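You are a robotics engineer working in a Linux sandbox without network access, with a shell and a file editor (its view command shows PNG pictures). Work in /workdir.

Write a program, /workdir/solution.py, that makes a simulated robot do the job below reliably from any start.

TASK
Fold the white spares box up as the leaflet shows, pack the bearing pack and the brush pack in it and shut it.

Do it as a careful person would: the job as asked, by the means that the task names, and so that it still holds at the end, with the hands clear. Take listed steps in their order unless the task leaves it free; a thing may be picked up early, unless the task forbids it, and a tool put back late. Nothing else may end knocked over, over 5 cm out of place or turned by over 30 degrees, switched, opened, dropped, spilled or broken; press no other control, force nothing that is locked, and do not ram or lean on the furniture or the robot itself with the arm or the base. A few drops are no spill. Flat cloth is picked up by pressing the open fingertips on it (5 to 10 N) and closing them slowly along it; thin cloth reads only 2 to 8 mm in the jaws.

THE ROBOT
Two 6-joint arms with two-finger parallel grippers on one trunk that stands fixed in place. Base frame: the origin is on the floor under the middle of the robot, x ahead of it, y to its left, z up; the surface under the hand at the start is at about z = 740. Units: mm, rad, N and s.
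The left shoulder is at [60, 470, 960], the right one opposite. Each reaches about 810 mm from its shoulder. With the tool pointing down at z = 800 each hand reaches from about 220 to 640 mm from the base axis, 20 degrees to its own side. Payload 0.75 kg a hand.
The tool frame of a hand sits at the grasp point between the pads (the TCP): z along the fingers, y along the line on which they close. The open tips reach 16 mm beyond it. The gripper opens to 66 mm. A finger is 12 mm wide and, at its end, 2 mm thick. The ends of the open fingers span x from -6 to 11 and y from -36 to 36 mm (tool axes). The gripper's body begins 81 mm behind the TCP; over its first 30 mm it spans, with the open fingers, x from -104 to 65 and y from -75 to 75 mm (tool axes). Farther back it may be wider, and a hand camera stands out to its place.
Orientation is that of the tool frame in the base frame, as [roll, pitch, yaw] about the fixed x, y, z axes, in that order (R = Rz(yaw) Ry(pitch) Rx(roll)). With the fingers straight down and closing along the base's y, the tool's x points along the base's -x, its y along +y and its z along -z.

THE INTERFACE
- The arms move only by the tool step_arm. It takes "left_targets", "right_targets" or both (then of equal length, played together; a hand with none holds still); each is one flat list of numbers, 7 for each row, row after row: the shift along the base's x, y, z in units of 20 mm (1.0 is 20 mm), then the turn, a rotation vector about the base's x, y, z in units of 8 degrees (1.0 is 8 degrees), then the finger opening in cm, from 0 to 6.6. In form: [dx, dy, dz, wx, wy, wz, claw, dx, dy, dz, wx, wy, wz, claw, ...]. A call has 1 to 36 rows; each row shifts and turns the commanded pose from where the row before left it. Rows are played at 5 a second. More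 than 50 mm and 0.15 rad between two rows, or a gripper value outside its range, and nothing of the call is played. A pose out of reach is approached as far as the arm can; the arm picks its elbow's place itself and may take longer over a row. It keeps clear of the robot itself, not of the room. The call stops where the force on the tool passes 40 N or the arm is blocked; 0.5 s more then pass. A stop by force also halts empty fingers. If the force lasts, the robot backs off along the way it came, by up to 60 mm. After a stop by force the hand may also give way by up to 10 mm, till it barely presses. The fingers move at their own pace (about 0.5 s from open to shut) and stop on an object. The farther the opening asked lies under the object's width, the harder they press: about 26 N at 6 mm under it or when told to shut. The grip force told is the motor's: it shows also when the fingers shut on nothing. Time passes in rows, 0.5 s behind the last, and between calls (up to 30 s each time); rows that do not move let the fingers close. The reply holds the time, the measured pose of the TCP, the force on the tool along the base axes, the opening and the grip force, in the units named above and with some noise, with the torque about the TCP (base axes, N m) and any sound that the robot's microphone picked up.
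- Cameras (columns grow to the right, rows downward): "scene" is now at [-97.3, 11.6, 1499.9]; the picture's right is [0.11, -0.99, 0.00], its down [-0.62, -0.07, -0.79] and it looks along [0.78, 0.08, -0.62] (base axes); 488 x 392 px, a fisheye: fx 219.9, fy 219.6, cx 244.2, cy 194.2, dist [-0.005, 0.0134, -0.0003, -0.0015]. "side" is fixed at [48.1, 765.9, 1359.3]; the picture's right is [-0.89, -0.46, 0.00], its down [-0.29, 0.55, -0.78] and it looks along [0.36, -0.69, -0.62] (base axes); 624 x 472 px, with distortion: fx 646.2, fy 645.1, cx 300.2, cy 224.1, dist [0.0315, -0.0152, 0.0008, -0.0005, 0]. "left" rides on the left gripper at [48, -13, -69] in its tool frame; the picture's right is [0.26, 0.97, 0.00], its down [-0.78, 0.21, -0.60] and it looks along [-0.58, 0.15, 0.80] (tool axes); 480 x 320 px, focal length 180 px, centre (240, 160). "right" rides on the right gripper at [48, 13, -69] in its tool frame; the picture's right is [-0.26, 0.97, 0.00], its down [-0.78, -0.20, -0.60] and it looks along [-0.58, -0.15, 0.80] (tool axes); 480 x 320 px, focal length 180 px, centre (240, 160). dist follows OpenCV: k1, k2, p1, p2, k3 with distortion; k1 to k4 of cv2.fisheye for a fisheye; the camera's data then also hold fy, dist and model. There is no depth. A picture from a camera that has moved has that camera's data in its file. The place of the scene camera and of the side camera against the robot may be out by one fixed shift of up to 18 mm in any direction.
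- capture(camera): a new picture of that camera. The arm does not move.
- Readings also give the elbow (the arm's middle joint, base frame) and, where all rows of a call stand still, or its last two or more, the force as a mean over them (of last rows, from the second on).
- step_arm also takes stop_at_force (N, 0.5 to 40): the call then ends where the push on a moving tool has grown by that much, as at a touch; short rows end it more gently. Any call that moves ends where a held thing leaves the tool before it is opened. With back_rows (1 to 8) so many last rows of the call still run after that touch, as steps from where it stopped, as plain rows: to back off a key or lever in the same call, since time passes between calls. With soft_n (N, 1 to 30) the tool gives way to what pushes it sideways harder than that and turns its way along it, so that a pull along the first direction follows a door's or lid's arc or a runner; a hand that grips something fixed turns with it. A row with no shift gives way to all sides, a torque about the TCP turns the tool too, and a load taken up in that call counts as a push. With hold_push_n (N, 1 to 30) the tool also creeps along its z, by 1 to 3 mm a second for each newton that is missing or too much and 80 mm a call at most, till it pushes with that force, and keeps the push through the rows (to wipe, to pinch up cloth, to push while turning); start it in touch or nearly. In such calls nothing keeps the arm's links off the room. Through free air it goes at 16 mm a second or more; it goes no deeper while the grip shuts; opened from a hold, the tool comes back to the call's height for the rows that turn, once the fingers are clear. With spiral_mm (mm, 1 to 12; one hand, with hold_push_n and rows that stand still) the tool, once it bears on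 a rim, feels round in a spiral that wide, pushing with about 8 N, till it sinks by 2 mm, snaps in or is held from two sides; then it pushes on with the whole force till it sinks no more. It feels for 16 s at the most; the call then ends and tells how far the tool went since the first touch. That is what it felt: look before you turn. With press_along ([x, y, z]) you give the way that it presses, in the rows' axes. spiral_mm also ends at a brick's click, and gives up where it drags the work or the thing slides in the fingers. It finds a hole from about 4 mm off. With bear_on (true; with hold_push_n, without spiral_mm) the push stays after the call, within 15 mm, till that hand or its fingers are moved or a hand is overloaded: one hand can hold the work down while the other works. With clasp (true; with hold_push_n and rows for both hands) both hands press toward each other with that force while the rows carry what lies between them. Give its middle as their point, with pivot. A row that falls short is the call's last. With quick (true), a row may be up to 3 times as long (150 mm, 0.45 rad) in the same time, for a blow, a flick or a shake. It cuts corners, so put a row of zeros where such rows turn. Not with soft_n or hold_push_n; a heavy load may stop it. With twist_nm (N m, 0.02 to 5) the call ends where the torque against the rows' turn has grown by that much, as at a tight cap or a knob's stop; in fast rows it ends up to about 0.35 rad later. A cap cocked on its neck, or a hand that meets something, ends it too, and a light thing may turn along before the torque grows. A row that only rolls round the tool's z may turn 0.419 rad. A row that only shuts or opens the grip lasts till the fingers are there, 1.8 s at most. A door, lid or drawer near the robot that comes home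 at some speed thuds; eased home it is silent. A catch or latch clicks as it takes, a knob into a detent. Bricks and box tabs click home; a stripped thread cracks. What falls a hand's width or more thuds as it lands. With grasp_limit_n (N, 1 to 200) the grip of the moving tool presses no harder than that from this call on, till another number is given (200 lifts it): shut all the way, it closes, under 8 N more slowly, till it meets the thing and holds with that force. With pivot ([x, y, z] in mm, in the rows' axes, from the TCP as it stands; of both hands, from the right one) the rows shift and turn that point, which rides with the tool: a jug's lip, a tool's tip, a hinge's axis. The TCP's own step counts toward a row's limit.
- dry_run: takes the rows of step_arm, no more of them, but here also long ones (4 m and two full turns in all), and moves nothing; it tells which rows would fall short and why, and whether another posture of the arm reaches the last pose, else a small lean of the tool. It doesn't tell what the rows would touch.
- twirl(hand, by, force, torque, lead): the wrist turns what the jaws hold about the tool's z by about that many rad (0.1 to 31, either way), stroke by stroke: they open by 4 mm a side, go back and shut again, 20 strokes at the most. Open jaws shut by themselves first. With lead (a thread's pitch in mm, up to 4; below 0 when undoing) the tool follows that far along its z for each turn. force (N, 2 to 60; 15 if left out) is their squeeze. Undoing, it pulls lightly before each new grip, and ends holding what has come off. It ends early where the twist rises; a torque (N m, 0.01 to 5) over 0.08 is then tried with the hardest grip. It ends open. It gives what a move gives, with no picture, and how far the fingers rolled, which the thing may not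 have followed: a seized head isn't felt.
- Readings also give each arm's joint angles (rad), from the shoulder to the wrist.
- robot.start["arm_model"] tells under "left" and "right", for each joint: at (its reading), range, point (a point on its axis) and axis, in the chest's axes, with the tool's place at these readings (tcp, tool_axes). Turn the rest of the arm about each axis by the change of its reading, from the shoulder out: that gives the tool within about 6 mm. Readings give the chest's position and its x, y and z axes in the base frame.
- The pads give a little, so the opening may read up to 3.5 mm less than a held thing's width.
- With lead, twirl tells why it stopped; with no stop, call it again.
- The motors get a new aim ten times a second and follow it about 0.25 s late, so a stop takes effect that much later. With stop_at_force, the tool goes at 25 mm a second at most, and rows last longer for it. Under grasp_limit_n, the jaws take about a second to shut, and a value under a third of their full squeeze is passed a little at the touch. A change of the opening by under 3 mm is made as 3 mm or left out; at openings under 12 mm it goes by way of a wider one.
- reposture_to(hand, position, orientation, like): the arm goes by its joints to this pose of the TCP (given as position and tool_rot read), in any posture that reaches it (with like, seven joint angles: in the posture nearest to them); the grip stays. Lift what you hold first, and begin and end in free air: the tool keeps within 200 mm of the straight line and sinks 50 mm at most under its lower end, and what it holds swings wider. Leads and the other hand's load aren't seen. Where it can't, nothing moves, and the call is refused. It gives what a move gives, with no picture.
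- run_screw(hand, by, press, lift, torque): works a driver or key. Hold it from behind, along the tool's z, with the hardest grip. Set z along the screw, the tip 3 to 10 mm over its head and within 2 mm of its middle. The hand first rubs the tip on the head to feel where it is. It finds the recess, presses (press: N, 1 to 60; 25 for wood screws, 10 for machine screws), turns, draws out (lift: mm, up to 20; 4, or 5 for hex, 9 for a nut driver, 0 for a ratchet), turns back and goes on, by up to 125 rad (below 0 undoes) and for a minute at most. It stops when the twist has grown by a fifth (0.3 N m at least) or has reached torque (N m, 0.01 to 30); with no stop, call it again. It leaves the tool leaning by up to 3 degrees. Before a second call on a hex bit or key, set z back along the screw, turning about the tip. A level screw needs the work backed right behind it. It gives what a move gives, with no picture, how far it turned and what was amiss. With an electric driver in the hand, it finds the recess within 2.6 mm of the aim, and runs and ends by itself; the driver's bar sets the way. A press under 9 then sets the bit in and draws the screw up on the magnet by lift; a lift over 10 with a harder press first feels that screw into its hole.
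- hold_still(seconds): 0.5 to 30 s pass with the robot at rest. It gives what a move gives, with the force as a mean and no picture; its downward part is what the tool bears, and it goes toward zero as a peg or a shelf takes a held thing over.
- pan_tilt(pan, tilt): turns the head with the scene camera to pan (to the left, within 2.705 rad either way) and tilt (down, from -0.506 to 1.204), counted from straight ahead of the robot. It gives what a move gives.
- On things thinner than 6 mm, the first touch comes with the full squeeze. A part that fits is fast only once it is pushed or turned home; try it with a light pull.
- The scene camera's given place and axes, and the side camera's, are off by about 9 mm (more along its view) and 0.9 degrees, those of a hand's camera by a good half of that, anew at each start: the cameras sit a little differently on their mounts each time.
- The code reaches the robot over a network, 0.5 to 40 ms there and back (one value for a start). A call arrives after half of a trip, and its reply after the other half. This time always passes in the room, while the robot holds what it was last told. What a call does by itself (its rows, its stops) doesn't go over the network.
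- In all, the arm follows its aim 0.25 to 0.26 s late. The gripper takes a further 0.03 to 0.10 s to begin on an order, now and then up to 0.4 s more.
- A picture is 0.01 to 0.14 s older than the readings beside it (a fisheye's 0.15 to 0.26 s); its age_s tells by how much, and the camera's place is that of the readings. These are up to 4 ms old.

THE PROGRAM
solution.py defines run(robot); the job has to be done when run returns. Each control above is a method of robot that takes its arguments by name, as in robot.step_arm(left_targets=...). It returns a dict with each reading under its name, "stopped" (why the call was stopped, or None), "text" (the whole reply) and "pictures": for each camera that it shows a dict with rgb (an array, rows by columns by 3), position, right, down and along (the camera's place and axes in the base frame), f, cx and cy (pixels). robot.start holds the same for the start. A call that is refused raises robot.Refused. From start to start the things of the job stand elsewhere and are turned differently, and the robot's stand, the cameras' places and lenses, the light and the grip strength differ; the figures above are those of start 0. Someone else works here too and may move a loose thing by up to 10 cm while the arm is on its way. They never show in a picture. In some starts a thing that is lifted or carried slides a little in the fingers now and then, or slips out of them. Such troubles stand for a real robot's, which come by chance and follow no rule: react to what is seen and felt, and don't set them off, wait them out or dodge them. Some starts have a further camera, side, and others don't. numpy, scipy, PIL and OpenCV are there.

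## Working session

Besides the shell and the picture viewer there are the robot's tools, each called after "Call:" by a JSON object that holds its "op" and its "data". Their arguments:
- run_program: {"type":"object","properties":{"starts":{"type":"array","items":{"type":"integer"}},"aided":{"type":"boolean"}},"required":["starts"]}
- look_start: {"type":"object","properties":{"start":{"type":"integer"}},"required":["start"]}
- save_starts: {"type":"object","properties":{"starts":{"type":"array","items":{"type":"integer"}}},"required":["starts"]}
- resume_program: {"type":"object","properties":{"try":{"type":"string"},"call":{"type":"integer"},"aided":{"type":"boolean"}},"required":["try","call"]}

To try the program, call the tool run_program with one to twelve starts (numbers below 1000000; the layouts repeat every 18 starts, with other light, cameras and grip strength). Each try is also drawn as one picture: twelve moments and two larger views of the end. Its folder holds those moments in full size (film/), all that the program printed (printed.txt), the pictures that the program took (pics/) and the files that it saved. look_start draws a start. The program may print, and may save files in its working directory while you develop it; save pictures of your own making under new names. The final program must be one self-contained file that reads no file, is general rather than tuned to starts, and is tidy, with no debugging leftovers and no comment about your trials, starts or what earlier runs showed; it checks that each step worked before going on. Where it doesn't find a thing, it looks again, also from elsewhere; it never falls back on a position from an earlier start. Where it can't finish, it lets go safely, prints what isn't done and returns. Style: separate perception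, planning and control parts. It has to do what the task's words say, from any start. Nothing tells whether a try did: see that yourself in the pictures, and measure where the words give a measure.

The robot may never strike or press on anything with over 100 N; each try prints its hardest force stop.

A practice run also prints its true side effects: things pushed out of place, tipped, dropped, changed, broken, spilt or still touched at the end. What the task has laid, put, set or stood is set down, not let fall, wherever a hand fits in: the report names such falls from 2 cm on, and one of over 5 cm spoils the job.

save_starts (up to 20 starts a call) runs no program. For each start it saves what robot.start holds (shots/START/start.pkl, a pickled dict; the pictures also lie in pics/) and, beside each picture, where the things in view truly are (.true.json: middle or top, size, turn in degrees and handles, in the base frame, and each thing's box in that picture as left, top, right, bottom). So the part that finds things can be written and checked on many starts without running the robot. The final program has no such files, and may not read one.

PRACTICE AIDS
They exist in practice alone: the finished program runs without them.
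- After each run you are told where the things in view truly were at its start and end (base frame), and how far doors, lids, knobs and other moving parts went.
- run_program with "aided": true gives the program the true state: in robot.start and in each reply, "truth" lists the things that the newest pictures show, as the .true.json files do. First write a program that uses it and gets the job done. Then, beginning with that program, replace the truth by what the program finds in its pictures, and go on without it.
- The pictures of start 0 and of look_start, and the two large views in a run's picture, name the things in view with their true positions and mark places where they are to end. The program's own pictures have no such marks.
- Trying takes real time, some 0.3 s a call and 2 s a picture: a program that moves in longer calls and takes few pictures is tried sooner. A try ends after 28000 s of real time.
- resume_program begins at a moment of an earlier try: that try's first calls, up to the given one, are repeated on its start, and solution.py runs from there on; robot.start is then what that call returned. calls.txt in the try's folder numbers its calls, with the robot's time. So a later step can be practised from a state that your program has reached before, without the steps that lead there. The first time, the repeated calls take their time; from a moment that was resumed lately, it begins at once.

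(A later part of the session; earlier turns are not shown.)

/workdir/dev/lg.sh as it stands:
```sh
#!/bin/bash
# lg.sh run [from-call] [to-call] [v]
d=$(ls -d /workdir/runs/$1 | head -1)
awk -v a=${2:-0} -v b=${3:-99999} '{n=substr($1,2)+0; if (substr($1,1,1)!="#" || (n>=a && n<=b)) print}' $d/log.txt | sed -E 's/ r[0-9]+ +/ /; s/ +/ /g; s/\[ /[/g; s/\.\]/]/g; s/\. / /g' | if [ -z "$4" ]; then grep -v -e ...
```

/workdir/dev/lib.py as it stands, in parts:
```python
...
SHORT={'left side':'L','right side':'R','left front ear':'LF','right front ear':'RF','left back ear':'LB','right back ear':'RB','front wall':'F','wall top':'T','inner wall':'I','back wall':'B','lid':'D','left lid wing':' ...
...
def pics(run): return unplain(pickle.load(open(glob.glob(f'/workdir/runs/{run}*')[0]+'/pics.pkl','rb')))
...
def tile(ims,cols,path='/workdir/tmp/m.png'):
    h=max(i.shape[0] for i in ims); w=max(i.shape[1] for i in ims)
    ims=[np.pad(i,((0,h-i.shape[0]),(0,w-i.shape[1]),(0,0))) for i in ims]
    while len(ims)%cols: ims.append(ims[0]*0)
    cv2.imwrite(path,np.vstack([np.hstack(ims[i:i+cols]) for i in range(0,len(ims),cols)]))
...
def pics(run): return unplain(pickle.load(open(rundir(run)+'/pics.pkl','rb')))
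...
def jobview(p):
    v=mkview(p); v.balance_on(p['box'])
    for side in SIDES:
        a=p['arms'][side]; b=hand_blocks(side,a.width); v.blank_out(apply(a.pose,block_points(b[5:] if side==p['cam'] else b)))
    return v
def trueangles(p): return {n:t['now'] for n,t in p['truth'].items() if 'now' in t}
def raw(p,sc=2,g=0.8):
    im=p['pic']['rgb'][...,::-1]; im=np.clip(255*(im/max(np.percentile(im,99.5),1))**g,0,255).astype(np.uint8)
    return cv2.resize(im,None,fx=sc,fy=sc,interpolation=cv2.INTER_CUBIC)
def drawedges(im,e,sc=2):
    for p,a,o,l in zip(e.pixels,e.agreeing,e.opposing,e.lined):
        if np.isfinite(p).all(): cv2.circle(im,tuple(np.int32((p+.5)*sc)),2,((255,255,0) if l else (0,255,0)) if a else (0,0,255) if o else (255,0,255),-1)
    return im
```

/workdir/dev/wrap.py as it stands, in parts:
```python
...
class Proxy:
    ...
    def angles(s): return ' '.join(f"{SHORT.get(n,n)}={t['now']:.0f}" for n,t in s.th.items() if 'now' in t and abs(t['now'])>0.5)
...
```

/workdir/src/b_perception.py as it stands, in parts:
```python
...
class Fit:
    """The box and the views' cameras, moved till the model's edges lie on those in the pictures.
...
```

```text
truly, at the end (base frame, mm): white spares box middle [386.0, -30.0, 741.0], turned 0.0 degrees; bearing pack middle [387.0, -52.0, 751.0], turned 1.0 degrees; white spares box inside top [386.0, -28.0, 743.0], turned 0.0 degrees; brush pack middle [384.0, 6.0, 751.0], turned 1.0 degrees; white spares box wall top middle [387.0, -109.0, 797.0], turned to 84.4 degrees (shut 90.0, open 0.0); white spares box left front ear middle [335.0, -109.0, 769.0], turned to 89.6 degrees (shut 90.0, open 0.0); white spares box front wall middle [387.0, -112.0, 769.0], turned to 89.5 degrees (shut 90.0, open 0.0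); white spares box inner wall middle [387.0, -105.0, 770.0], turned to 94.8 degrees (shut 90.0, open 0.0); white spares box lid flap middle [387.0, -100.0, 768.0], turned to 85.5 degrees (shut 90.0, open 0.0); white spares box right front ear middle [439.0, -108.0, 769.0], turned to 89.6 degrees (shut 90.0, open 0.0); white spares box left back ear middle [333.0, 48.0, 769.0], turned to 89.5 degrees (shut 90.0, open 0.0); white spares box back wall middle [386.0, 53.0, 769.0], turned to 87.8 degrees (shut 90.0, open 0.0); white spares box left side middle [305.0, -31.0, 769.0], turned to 89.7 degrees (shut 90.0, open 0.0); white spares box right back ear middle [438.0, 49.0, 769.0], turned to 89.7 degrees (shut 90.0, open 0.0); white spares box left lid wing middle [311.0, -26.0, 772.0], turned to 94.6 degrees (shut 90.0, open 0.0); white spares box lid middle [386.0, -23.0, 794.0], turned to 94.3 degrees (shut 90.0, open 0.0)
truly, parts that move: white spares box left side turns from 90 (shut) to 0 (open) degrees: -0 at the start, -0 to 139.8 on the way, 89.7 at the end; white spares box left back ear turns from 90 (shut) to 0 (open) degrees: 0 at the start, -10.4 to 155.1 on the way, 89.5 at the end; white spares box back wall turns from 90 (shut) to 0 (open) degrees: -0 at the start, -1.7 to 90.5 on the way, 87.8 at the end; white spares box left front ear turns from 90 (shut) to 0 (open) degrees: -0 at the start, -10.4 to 156.4 on the way, 89.6 at the end; white spares box front wall turns from 90 (shut) to 0 (open) degrees: -0 at the start, -0.2 to 90.5 on the way, 89.5 at the end; white spares box inner wall turns from 90 (shut) to 0 (open) degrees: -0 at the start, -0 to 129.9 on the way, 94.8 at the end; white spares box wall top turns from 90 (shut) to 0 (open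) degrees: -0 at the start, -0 to 86.4 on the way, 84.4 at the end; white spares box right side turns from 90 (shut) to 0 (open) degrees: -0 at the start, -0 to 141.9 on the way, 89.7 at the end

start 37: the program ran to its end; ended at 1453 s after 709 calls; force stops 0; side effects: none; picture: runs/050_start37/film.png
truly, at the start (base frame, mm): white spares box middle [449.0, 91.0, 741.0], turned 5.0 degrees; bearing pack middle [483.0, -184.0, 748.0], turned 4.0 degrees; white spares box inside top [449.0, 93.0, 743.0], turned 5.0 degrees; brush pack middle [596.0, -152.0, 748.0], turned -7.0 degrees; white spares box left side middle [340.0, 83.0, 741.0], turned to -0.0 degrees (shut 90.0, open 0.0); white spares box left back ear middle [332.0, 190.0, 741.0], turned to 0.0 degrees (shut 90.0, open 0.0); white spares box left front ear middle [349.0, -25.0, 741.0], turned to -0.0 degrees (shut 90.0, open 0.0); white spares box back wall middle [440.0, 200.0, 741.0], turned to -0.0 degrees (shut 90.0, open 0.0); white spares box front wall middle [457.0, -18.0, 741.0], turned to -0.0 degrees (shut 90.0, open 0.0); white spares box wall top middle [460.0, -48.0, 741.0], turned to -0.0 degrees (shut 90.0, open 0.0); white spares box left lid wing middle [334.0, 299.0, 741.0], turned to 0.0 degrees (shut 90.0, open 0.0); white spares box right side middle [558.0, 100.0, 741.0], turned to -0.0 degrees (shut 90.0, open 0.0); white spares box inner wall middle [462.0, -79.0, 741.0], turned to -0.0 degrees (shut 90.0, open 0.0); white spares box lid middle [432.0, 304.0, 741.0], turned to 0.0 degrees (shut 90.0, open 0.0); white spares box right back ear middle [549.0, 207.0, 741.0], turned to 0.0 degrees (shut 90.0, open 0.0); white spares box right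 front ear middle [566.0, -7.0, 741.0], turned to -0.0 degrees (shut 90.0, open 0.0)
truly, at the end (base frame, mm): white spares box middle [410.0, -28.0, 741.0], turned -1.0 degrees; bearing pack middle [412.0, -49.0, 751.0], turned 1.0 degrees; white spares box inside top [410.0, -26.0, 743.0], turned -1.0 degrees; brush pack middle [410.0, 9.0, 751.0], turned -1.0 degrees; white spares box wall top middle [409.0, -106.0, 797.0], turned to 83.5 degrees (shut 90.0, open 0.0); white spares box left front ear middle [357.0, -105.0, 769.0], turned to 89.6 degrees (shut 90.0, open 0.0); white spares box front wall middle [409.0, -109.0, 769.0], turned to 89.5 degrees (shut 90.0, open 0.0); white spares box inner wall middle [409.0, -102.0, 770.0], turned to 95.7 degrees (shut 90.0, open 0.0); white spares box lid flap middle [409.0, -98.0, 771.0], turned to 86.5 degrees (shut 90.0, open 0.0); white spares box right front ear middle [461.0, -107.0, 769.0], turned to 89.6 degrees (shut 90.0, open 0.0); white spares box left back ear middle [360.0, 52.0, 769.0], turned to 89.5 degrees (shut 90.0, open 0.0); white spares box back wall middle [412.0, 55.0, 769.0], turned to 87.8 degrees (shut 90.0, open 0.0); white spares box left side middle [329.0, -26.0, 769.0], turned to 89.6 degrees (shut 90.0, open 0.0); white spares box left lid wing middle [335.0, -22.0, 774.0], turned to 92.9 degrees (shut 90.0, open 0.0); white spares box right back ear middle [464.0, 50.0, 769.0], turned to 89.5 degrees (shut 90.0, open 0.0)
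truly, parts that move: white spares box left side turns from 90 (shut) to 0 (open) degrees: -0 at the start, -0 to 144.7 on the way, 89.6 at the end; white spares box left back ear turns from 90 (shut) to 0 (open) degrees: 0 at the start, -23.3 to 151.8 on the way, 89.5 at the end; white spares box left front ear turns from 90 (shut) to 0 (open) degrees: -0 at the start, -23.3 to 149.3 on the way, 89.6 at the end; white spares box back wall turns from 90 (shut) to 0 (open) degrees: -0 at the start, -1.7 to 90.5 on the way, 87.8 at the end; white spares box front wall turns from 90 (shut) to 0 (open) degrees: -0 at the start, -0.2 to 90.5 on the way, 89.5 at the end; white spares box wall top turns from 90 (shut) to 0 (open) degrees: -0 at the start, -0.1 to 85.5 on the way, 83.5 at the end; white spares box left lid wing turns from 90 (shut) to 0 (open) degrees: 0 at the start, 0 to 156.6 on the way, 92.9 at the end; white spares box right side turns from 90 (shut) to 0 (open) degrees: -0 at the start, -0 to 141.6 on the way, 89.6 at the end

start 39: the program ran to its end; ended at 1308 s after 647 calls; force stops 0; side effects: none; picture: runs/050_start39/film.png
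truly, at the start (base frame, mm): white spares box middle [428.0, 100.0, 741.0], turned -8.0 degrees; bearing pack middle [387.0, -228.0, 748.0], turned 28.0 degrees; white spares box inside top [428.0, 102.0, 743.0], turned -8.0 degrees; brush pack middle [562.0, -166.0, 748.0], turned -1.0 degrees; white spares box inner wall middle [405.0, -69.0, 741.0], turned to -0.0 degrees (shut 90.0, open 0.0); white spares box wall top middle [409.0, -39.0, 741.0], turned to -0.0 degrees (shut 90.0, open 0.0); white spares box left front ear middle [305.0, 9.0, 741.0], turned to -0.0 degrees (shut 90.0, open 0.0); white spares box front wall middle [413.0, -8.0, 741.0], turned to -0.0 degrees (shut 90.0, open 0.0); white spares box left side middle [320.0, 115.0, 741.0], turned to -0.0 degrees (shut 90.0, open 0.0); white spares box left back ear middle [334.0, 222.0, 741.0], turned to 0.0 degrees (shut 90.0, open 0.0); white spares box right front ear middle [521.0, -21.0, 741.0], turned to -0.0 degrees (shut 90.0, open 0.0); white spares box back wall middle [443.0, 209.0, 741.0], turned to -0.0 degrees (shut 90.0, open 0.0); white spares box left lid wing middle [360.0, 328.0, 741.0], turned to 0.0 degrees (shut 90.0, open 0.0); white spares box right side middle [536.0, 85.0, 741.0], turned to -0.0 degrees (shut 90.0, open 0.0); white spares box lid middle [457.0, 312.0, 741.0], turned to 0.0 degrees (shut 90.0, open 0.0); white spares box right back ear middle [550.0, 192.0, 741.0], turned to 0.0 degrees (shut 90.0, open 0.0)
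truly, at the end (base frame, mm): white spares box middle [381.0, -24.0, 741.0], turned -1.0 degrees; bearing pack middle [379.0, -45.0, 751.0], turned 1.0 degrees; white spares box inside top [381.0, -23.0, 743.0], turned -1.0 degrees; brush pack middle [383.0, 13.0, 751.0], turned -1.0 degrees; white spares box wall top middle [380.0, -103.0, 797.0], turned to 84.8 degrees (shut 90.0, open 0.0); white spares box left front ear middle [327.0, -102.0, 769.0], turned to 89.6 degrees (shut 90.0, open 0.0); white spares box front wall middle [380.0, -106.0, 769.0], turned to 89.5 degrees (shut 90.0, open 0.0); white spares box inner wall middle [380.0, -99.0, 770.0], turned to 94.4 degrees (shut 90.0, open 0.0); white spares box lid flap middle [380.0, -95.0, 768.0], turned to 85.6 degrees (shut 90.0, open 0.0); white spares box right front ear middle [432.0, -104.0, 769.0], turned to 89.6 degrees (shut 90.0, open 0.0); white spares box left back ear middle [330.0, 55.0, 769.0], turned to 89.5 degrees (shut 90.0, open 0.0); white spares box back wall middle [382.0, 58.0, 769.0], turned to 87.8 degrees (shut 90.0, open 0.0); white spares box right back ear middle [435.0, 53.0, 769.0], turned to 89.6 degrees (shut 90.0, open 0.0); white spares box left side middle [299.0, -23.0, 769.0], turned to 89.6 degrees (shut 90.0, open 0.0); white spares box left lid wing middle [305.0, -19.0, 772.0], turned to 91.6 degrees (shut 90.0, open 0.0); white spares box lid middle [381.0, -17.0, 794.0], turned to 94.2 degrees (shut 90.0, open 0.0)
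truly, parts that move: white spares box inner wall turns from 90 (shut) to 0 (open) degrees: -0 at the start, -0 to 129.7 on the way, 94.4 at the end; white spares box wall top turns from 90 (shut) to 0 (open) degrees: -0 at the start, -0 to 86.9 on the way, 84.8 at the end; white spares box left front ear turns from 90 (shut) to 0 (open) degrees: -0 at the start, -22.2 to 149.6 on the way, 89.6 at the end; white spares box front wall turns from 90 (shut) to 0 (open) degrees: -0 at the start, -0.2 to 90.5 on the way, 89.5 at the end; white spares box left side turns from 90 (shut) to 0 (open) degrees: -0 at the start, -0 to 144.2 on the way, 89.6 at the end; white spares box left back ear turns from 90 (shut) to 0 (open) degrees: 0 at the start, -22.2 to 154.2 on the way, 89.5 at the end; white spares box right front ear turns from 90 (shut) to 0 (open) degrees: -0 at the start, -13.1 to 149.6 on the way, 89.6 at the end; white spares box back wall turns from 90 (shut) to 0 (open) degrees: -0 at the start, -1.7 to 90.5 on the way, 87.8 at the end

start 53: the program ran to its end; ended at 1201 s after 583 calls; force stops 0; side effects: none; picture: runs/050_start53/film.png
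truly, at the start (base frame, mm): white spares box middle [420.0, 94.0, 741.0], turned -4.0 degrees; bearing pack middle [381.0, -154.0, 748.0], turned -23.0 degrees; white spares box inside top [420.0, 96.0, 743.0], turned -4.0 degrees; brush pack middle [567.0, -208.0, 748.0], turned -25.0 degrees; white spares box left side middle [311.0, 101.0, 741.0], turned to -0.0 degrees (shut 90.0, open 0.0); white spares box left back ear middle [318.0, 208.0, 741.0], turned to 0.0 degrees (shut 90.0, open 0.0); white spares box left front ear middle [305.0, -6.0, 741.0], turned to -0.0 degrees (shut 90.0, open 0.0); white spares box back wall middle [427.0, 203.0, 741.0], turned to -0.0 degrees (shut 90.0, open 0.0); white spares box front wall middle [413.0, -15.0, 741.0], turned to -0.0 degrees (shut 90.0, open 0.0); white spares box inner wall middle [409.0, -76.0, 741.0], turned to -0.0 degrees (shut 90.0, open 0.0); white spares box wall top middle [411.0, -46.0, 741.0], turned to -0.0 degrees (shut 90.0, open 0.0); white spares box right side middle [529.0, 88.0, 741.0], turned to -0.0 degrees (shut 90.0, open 0.0); white spares box left lid wing middle [335.0, 316.0, 741.0], turned to 0.0 degrees (shut 90.0, open 0.0); white spares box right back ear middle [535.0, 195.0, 741.0], turned to 0.0 degrees (shut 90.0, open 0.0); white spares box lid middle [433.0, 307.0, 741.0], turned to 0.0 degrees (shut 90.0, open 0.0); white spares box right front ear middle [522.0, -20.0, 741.0], turned to -0.0 degrees (shut 90.0, open 0.0)
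truly, at the end (base frame, mm): white spares box middle [389.0, -126.0, 741.0], turned 2.0 degrees; bearing pack middle [365.0, -370.0, 748.0], turned 0.0 degrees; white spares box inside top [389.0, -124.0, 743.0], turned 2.0 degrees; brush pack middle [499.0, -370.0, 748.0], turned 0.0 degrees; white spares box wall top middle [391.0, -204.0, 797.0], turned to 81.3 degrees (shut 90.0, open 0.0); white spares box left front ear middle [339.0, -206.0, 769.0], turned to 89.6 degrees (shut 90.0, open 0.0); white spares box front wall middle [392.0, -208.0, 769.0], turned to 89.6 degrees (shut 90.0, open 0.0); white spares box inner wall middle [391.0, -201.0, 770.0], turned to 97.8 degrees (shut 90.0, open 0.0); white spares box right front ear middle [444.0, -203.0, 769.0], turned to 89.6 degrees (shut 90.0, open 0.0); white spares box lid flap middle [379.0, 172.0, 763.0], turned to 69.3 degrees (shut 90.0, open 0.0); white spares box left side middle [308.0, -129.0, 769.0], turned to 90.2 degrees (shut 90.0, open 0.0); white spares box left lid wing middle [307.0, 88.0, 763.0], turned to 94.9 degrees (shut 90.0, open 0.0); white spares box right side middle [471.0, -123.0, 769.0], turned to 89.6 degrees (shut 90.0, open 0.0); white spares box lid middle [382.0, 87.0, 741.0], turned to 0.0 degrees (shut 90.0, open 0.0); white spares box left back ear middle [334.0, -49.0, 769.0], turned to 89.4 degrees (shut 90.0, open 0.0); white spares box right lid wing middle [457.0, 93.0, 763.0], turned to 95.9 degrees (shut 90.0, open 0.0)
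truly, parts that move: white spares box left side turns from 90 (shut) to 0 (open) degrees: -0 at the start, -0 to 145.5 on the way, 90.2 at the end; white spares box left back ear turns from 90 (shut) to 0 (open) degrees: 0 at the start, -25.6 to 151.5 on the way, 89.4 at the end; white spares box left front ear turns from 90 (shut) to 0 (open) degrees: -0 at the start, -25.6 to 149.4 on the way, 89.6 at the end; white spares box back wall turns from 90 (shut) to 0 (open) degrees: -0 at the start, -1.8 to 1 on the way, -0 at the end; white spares box front wall turns from 90 (shut) to 0 (open) degrees: -0 at the start, -0.2 to 90.5 on the way, 89.6 at the end; white spares box inner wall turns from 90 (shut) to 0 (open) degrees: -0 at the start, -0 to 136.4 on the way, 97.8 at the end; white spares box wall top turns from 90 (shut) to 0 (open) degrees: -0 at the start, -0 to 83 on the way, 81.3 at the end; white spares box right side turns from 90 (shut) to 0 (open) degrees: -0 at the start, -0 to 145.7 on the way, 89.6 at the end
Not done: folding the box, packing the bearing pack, packing the brush pack, shutting the box (the box can't be made out).

start 49: the program ran to its end; ended at 1406 s after 687 calls; force stops 0; side effects: none; picture: runs/050_start49/film.png
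truly, at the start (base frame, mm): white spares box middle [391.0, 78.0, 741.0], turned -28.0 degrees; bearing pack middle [336.0, -176.0, 748.0], turned 31.0 degrees; white spares box inside top [392.0, 79.0, 743.0], turned -28.0 degrees; brush pack middle [547.0, -171.0, 748.0], turned 20.0 degrees; white spares box back wall middle [443.0, 174.0, 741.0], turned to 0.0 degrees (shut 90.0, open 0.0); white spares box left back ear middle [346.0, 224.0, 741.0], turned to 0.0 degrees (shut 90.0, open 0.0); white spares box left side middle [295.0, 130.0, 741.0], turned to -0.0 degrees (shut 90.0, open 0.0); white spares box right back ear middle [538.0, 121.0, 741.0], turned to 0.0 degrees (shut 90.0, open 0.0); white spares box right side middle [487.0, 26.0, 741.0], turned to 0.0 degrees (shut 90.0, open 0.0); white spares box lid middle [492.0, 266.0, 741.0], turned to 0.0 degrees (shut 90.0, open 0.0); white spares box left lid wing middle [408.0, 315.0, 741.0], turned to 0.0 degrees (shut 90.0, open 0.0); white spares box front wall middle [339.0, -18.0, 742.0], turned to 0.0 degrees (shut 90.0, open 0.0); white spares box left front ear middle [244.0, 35.0, 742.0], turned to -0.0 degrees (shut 90.0, open 0.0); white spares box right lid wing middle [581.0, 222.0, 741.0], turned to 0.0 degrees (shut 90.0, open 0.0); white spares box wall top middle [325.0, -46.0, 742.0], turned to 0.0 degrees (shut 90.0, open 0.0); white spares box right front ear middle [436.0, -69.0, 742.0], turned to 0.0 degrees (shut 90.0, open 0.0)
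truly, at the end (base frame, mm): white spares box middle [390.0, -33.0, 741.0], turned -1.0 degrees; bearing pack middle [390.0, -51.0, 751.0], turned -1.0 degrees; white spares box inside top [390.0, -31.0, 743.0], turned -1.0 degrees; brush pack middle [389.0, 6.0, 751.0], turned -1.0 degrees; white spares box wall top middle [389.0, -112.0, 797.0], turned to 84.2 degrees (shut 90.0, open 0.0); white spares box left front ear middle [337.0, -111.0, 769.0], turned to 89.6 degrees (shut 90.0, open 0.0); white spares box front wall middle [389.0, -115.0, 769.0], turned to 89.5 degrees (shut 90.0, open 0.0); white spares box inner wall middle [389.0, -108.0, 770.0], turned to 95.0 degrees (shut 90.0, open 0.0); white spares box lid flap middle [389.0, -103.0, 769.0], turned to 85.9 degrees (shut 90.0, open 0.0); white spares box right front ear middle [441.0, -112.0, 769.0], turned to 89.6 degrees (shut 90.0, open 0.0); white spares box left back ear middle [339.0, 46.0, 769.0], turned to 89.5 degrees (shut 90.0, open 0.0); white spares box back wall middle [392.0, 50.0, 769.0], turned to 87.8 degrees (shut 90.0, open 0.0); white spares box left side middle [309.0, -32.0, 769.0], turned to 89.7 degrees (shut 90.0, open 0.0); white spares box left lid wing middle [314.0, -27.0, 773.0], turned to 91.2 degrees (shut 90.0, open 0.0); white spares box lid middle [390.0, -26.0, 794.0], turned to 93.9 degrees (shut 90.0, open 0.0); white spares box right back ear middle [444.0, 44.0, 769.0], turned to 89.5 degrees (shut 90.0, open 0.0)
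truly, parts that move: white spares box back wall turns from 90 (shut) to 0 (open) degrees: 0 at the start, -1.6 to 90.5 on the way, 87.8 at the end; white spares box left back ear turns from 90 (shut) to 0 (open) degrees: 0 at the start, -22.2 to 150.5 on the way, 89.5 at the end; white spares box left side turns from 90 (shut) to 0 (open) degrees: -0 at the start, -0 to 144.3 on the way, 89.7 at the end; white spares box right back ear turns from 90 (shut) to 0 (open) degrees: 0 at the start, -21.6 to 152.2 on the way, 89.5 at the end; white spares box right side turns from 90 (shut) to 0 (open) degrees: 0 at the start, 0 to 144.2 on the way, 89.7 at the end; white spares box lid turns from 90 (shut) to 0 (open) degrees: 0 at the start, -0.5 to 94.1 on the way, 93.9 at the end; white spares box left lid wing turns from 90 (shut) to 0 (open) degrees: 0 at the start, 0 to 160.2 on the way, 91.2 at the end; white spares box front wall turns from 90 (shut) to 0 (open) degrees: 0 at the start, -0.2 to 90.5 on the way, 89.5 at the end
```

```bash
cd /workdir && f() { bash dev/lg.sh $1 $2 $3 $4 | grep -v " fit " | grep '^#' | sed -E 's/ (LB|RB|LF|RF|R|L|F|B|D|LW)=[-0-9/]+//g; s/cpu[0-9.]+//; s/ t[0-9]+//; s/TOUCH/T/' | cut -c1-130; }; for s in 26 27 25; do n=$(grep -m1 'heard: click' runs/050_start$s/log.txt | sed -E 's/#([0-9]+).*/\1/'); echo == $s; f 050_start$s $((n-4)) $((n+5)) v; done; bash dev/lg.sh 050_start53 555 | grep '^#' | sed -E 's/ (LB|RB|LF|RF|R|L|F|T|I)=[-0-9/]+//g' | cut -c1-140
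```

```text
== 26
#331 T r tip[43.3 -81.9 21.2] lag[1.3 -3.7 -4.8] F[-1 -1 -0] w8.6 | I=117 T=63 RW=1 
#332 free l tip[-59.5 -77.7 71.1] lag[-0.9 -3.2 2 ] F[-1 5 1] w0.0 | 
#333 T l tip[-56.3 -76.5 62.9] lag[-2 -2 2.4] F[-4 4 14] w0.0 | I=117 T=63 RW=1 
#334 T l tip[-56.2 -77 62.5] lag[-2.5 -2.5 3 ] F[-3 2 21] w0.0 | I=114 T=65 RW=1 
#335 !! heard: click, click
#335 T l tip[-56.1 -77.6 61 ] lag[-2.8 -3.1 2.4] F[-2 -1 31] w0.0 | I=100 T=80 RW=1 
#336 T l tip[-56.1 -77.1 61.2] lag[-2.9 -2.6 2.6] F[-5 8 22] w0.0 | I=100 T=80 RW=1 
#337 T r tip[44.2 -83.8 20.7] lag[2.2 -5.6 -5.3] F[-1 -2 -0] w29.6 | I=100 T=80 RW=1 
#339 free l tip[-61.2 -73.2 72.3] lag[1 1.8 -3.9] F[5 -10 -2] w0.0 | 
#340 free l tip[-68.1 -45.4 89.3] lag[-0.1 -0.4 1.3] F[2 -9 -2] w0.0 | 
== 27
#344 T r tip[42.7 -81.2 26.7] lag[0.7 -3 0.7] F[0 0 0] w8.4 | I=116 T=63 
#345 free l tip[-58.8 -77.1 73.9] lag[-0.2 -2.6 4.7] F[-2 8 1] w0.0 | 
#346 T l tip[-55.7 -76.1 61.1] lag[-1.4 -1.6 0.6] F[-3 4 15] w0.0 | I=116 T=64 
#347 T l tip[-55 -77.5 60.9] lag[-1.3 -3 1.5] F[-3 0 24] w0.0 | I=114 T=66 
#348 !! heard: click, click
#348 T l tip[-54.9 -77.5 59.3] lag[-1.6 -3 0.7] F[-6 12 28] w0.0 | I=100 T=80 
#349 T l tip[-54.7 -77.6 59.3] lag[-1.4 -3.1 0.7] F[-4 3 26] w0.0 | I=100 T=80 
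#350 !! stopped in row 2 (left hand): the force on the tool passed its limit at 40 N (the readings are from after the stop); the c
#350 T r tip[44.1 -81.7 27 ] lag[0 0 0] F[3 4 1] w19.8 | I=99 T=80 STOPPED
#350 FAIL in work : a move was stopped
#350 -- let_go 
#351 T l tip[-53.7 -74.9 59.7] lag[-0.5 -0.4 1.1] F[-0 2 0] w0.0 r tip[44.1 -81.8 26.9] lag[-0 -0.1 -0.1] F[1 1 0] w29.8 | I=100 T
#352 T l tip[-53.7 -74.9 59.6] lag[-0.5 -0.4 1 ] F[0 -1 0] w0.0 | I=100 T=80 
#353 !! left hand out of reach, approached as far as the arm can: row 2 (row 2: the arm would meet the other arm; short by 17.0 mm
#353 free l tip[-62.7 -74 85.6] lag[0 0 0] F[1 -3 -3] w0.0 | STOPPED
== 25
#403 T r tip[40.3 -77.3 29.9] lag[-1.7 0.9 3.9] F[1 3 -1] w8.7 | I=119 T=60 
#404 free l tip[-58 -80.8 72.6] lag[0.6 -3.3 3.5] F[-0 4 2] w0.0 | 
#405 T l tip[-57.1 -80.8 63.5] lag[-2.9 -3.3 3 ] F[-4 3 16] w0.0 | I=118 T=61 
#406 T l tip[-56.9 -81.4 62.5] lag[-3.2 -3.9 3.1] F[-4 3 22] w0.0 | I=110 T=70 
#407 !! heard: click, click
#407 T l tip[-56.6 -80.9 61 ] lag[-3.4 -3.4 2.4] F[-5 4 30] w0.0 | I=99 T=81 
#408 T l tip[-56.6 -80.8 61 ] lag[-3.3 -3.3 2.4] F[-7 9 26] w0.0 | I=99 T=81 
#409 T r tip[41.8 -78.6 30.1] lag[-0.2 -0.4 4.1] F[-1 -1 -1] w29.9 | I=98 T=82 
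#411 free l tip[-60.3 -69.6 71.2] lag[2 5.4 -5 ] F[3 -9 -2] w0.0 | 
#412 free l tip[-67.6 -45.6 87 ] lag[0.4 -0.6 -1 ] F[4 -8 -2] w0.0 | 
#558 t1102 fit 265 134
#558 t1102 fit 273 129
#561 t1114 fit 71 17
#561 t1114 fit 71 17
#564 t1124 fit 127 56
#564 t1124 fit 128 55
#569 t1145 fit 257 111
#569 t1145 fit 255 115
#572 t1157 fit 72 17
#572 t1157 fit 72 17
#575 t1168 fit 133 62
#575 t1168 fit 115 70
#580 t1189 fit 246 138
#580 t1189 fit 225 103
#580 t1189 FAIL in look : the box can't be made out
#580 t1189 FAIL in fold right lid wing 93 4 : the box can't be made out
#580 t1189 -- let_go 
#583 t1201 >> end (392.9,-128.8,740.9,2.2) err [4.1 -2.9 0.9 0 ] K=67/69 LW=94/95 RW=93/96
```

```bash
cd /workdir && cat > tmp/t10.py <<'E'
import sys; sys.path.insert(0,'/workdir/dev')
from lib import *
run=sys.argv[1]; ims=[]
P={p['n']:p for p in pics(run)}
for n in map(int,sys.argv[2:]):
    p=P[min(k for k in P if k>=n)]; v=jobview(p); box=p['box']
    f=Fit([v],box,8,{k:2.5 for k,a in box.angles.items() if a},0.5); print(p['n'],p['cam'],f.agreeing,f.opposing,{SHORT[k]:(round(a),round(trueangles(p).get(k,0))) for k,a in f.box.angles.items() if a})
    ims.append(drawedges(raw(p),f.edges[0])[:640,:960])
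tile(ims,2)
E
grep -n "fit\|look" runs/050_start53/log.txt | tail -42 | cut -c1-60 | sed -E 's/ r[0-9]+ +/ /' | tr '\n' ';'; python tmp/t10.py 050_start53 556 558 564 569
```

```text
579:#480 t928 fit 87 21;580:#480 t928 fit 87 22;583:#483 t937 fit 246 48;584:#483 t937 fit 244 48;585:#483 t937 >> look  cpu0.7 (430.1,-116.3,740.9,1.0;589:#486 t946 fit 53 37;601:#498 t967 fit 170 48;602:#498 t967 fit 166 50;603:#498 t967 fit 167 48;604:#498 t967 >> look  cpu0.5 (430.5,-115.1,740.9,1.;606:#500 t969 fit 160 45;607:#500 t969 fit 162 40;610:#503 t981 fit 323 73;611:#503 t981 fit 320 69;612:#503 t981 >> look  cpu0.9 (431.7,-115.4,740.9,0.;620:#509 t992 fit 41 6;628:#516 t1003 fit 135 16;629:#516 t1003 fit 137 13;630:#516 t1003 >> look  cpu0.2 (391.7,-133.3,740.9,0;633:#519 t1008 fit 48 32;645:#531 t1029 fit 88 26;646:#531 t1029 fit 83 29;647:#531 t1029 >> look  cpu0.3 (389.8,-130.7,740.9,2;651:#534 t1035 fit 52 8;658:#540 t1042 fit 43 7;670:#553 t1081 fit 133 70;671:#553 t1081 fit 132 67;674:#558 t1102 fit 265 134;675:#558 t1102 fit 273 129;677:#561 t1114 fit 71 17;678:#561 t1114 fit 71 17;680:#564 t1124 fit 127 56;681:#564 t1124 fit 128 55;684:#569 t1145 fit 257 111;685:#569 t1145 fit 255 115;687:#572 t1157 fit 72 17;688:#572 t1157 fit 72 17;690:#575 t1168 fit 133 62;691:#575 t1168 fit 115 70;694:#580 t1189 fit 246 138;695:#580 t1189 fit 225 103;696:#580 t1189 FAIL in look  : the box can't be made;558 right 136 60 {'F': (89, 90), 'T': (88, 81), 'I': (92, 98), 'K': (66, 69), 'L': (89, 90), 'LW': (96, 95), 'LF': (87, 90), 'LB': (87, 89), 'R': (90, 90), 'RW': (95, 96), 'RF': (82, 90), 'RB': (88, 91)}
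558 right 136 60 {'F': (89, 90), 'T': (88, 81), 'I': (92, 98), 'K': (66, 69), 'L': (89, 90), 'LW': (96, 95), 'LF': (87, 90), 'LB': (87, 89), 'R': (90, 90), 'RW': (95, 96), 'RF': (82, 90), 'RB': (88, 91)}
564 left 140 41 {'F': (87, 90), 'T': (87, 81), 'I': (92, 98), 'K': (68, 69), 'L': (90, 90), 'LW': (94, 95), 'LF': (90, 90), 'LB': (88, 89), 'R': (89, 90), 'RW': (90, 96), 'RF': (90, 90), 'RB': (89, 91)}
569 right 137 57 {'F': (87, 90), 'T': (88, 81), 'I': (92, 98), 'K': (67, 69), 'L': (90, 90), 'LW': (95, 95), 'LF': (90, 90), 'LB': (88, 89), 'R': (89, 90), 'RW': (94, 96), 'RF': (90, 90), 'RB': (89, 91)}
```

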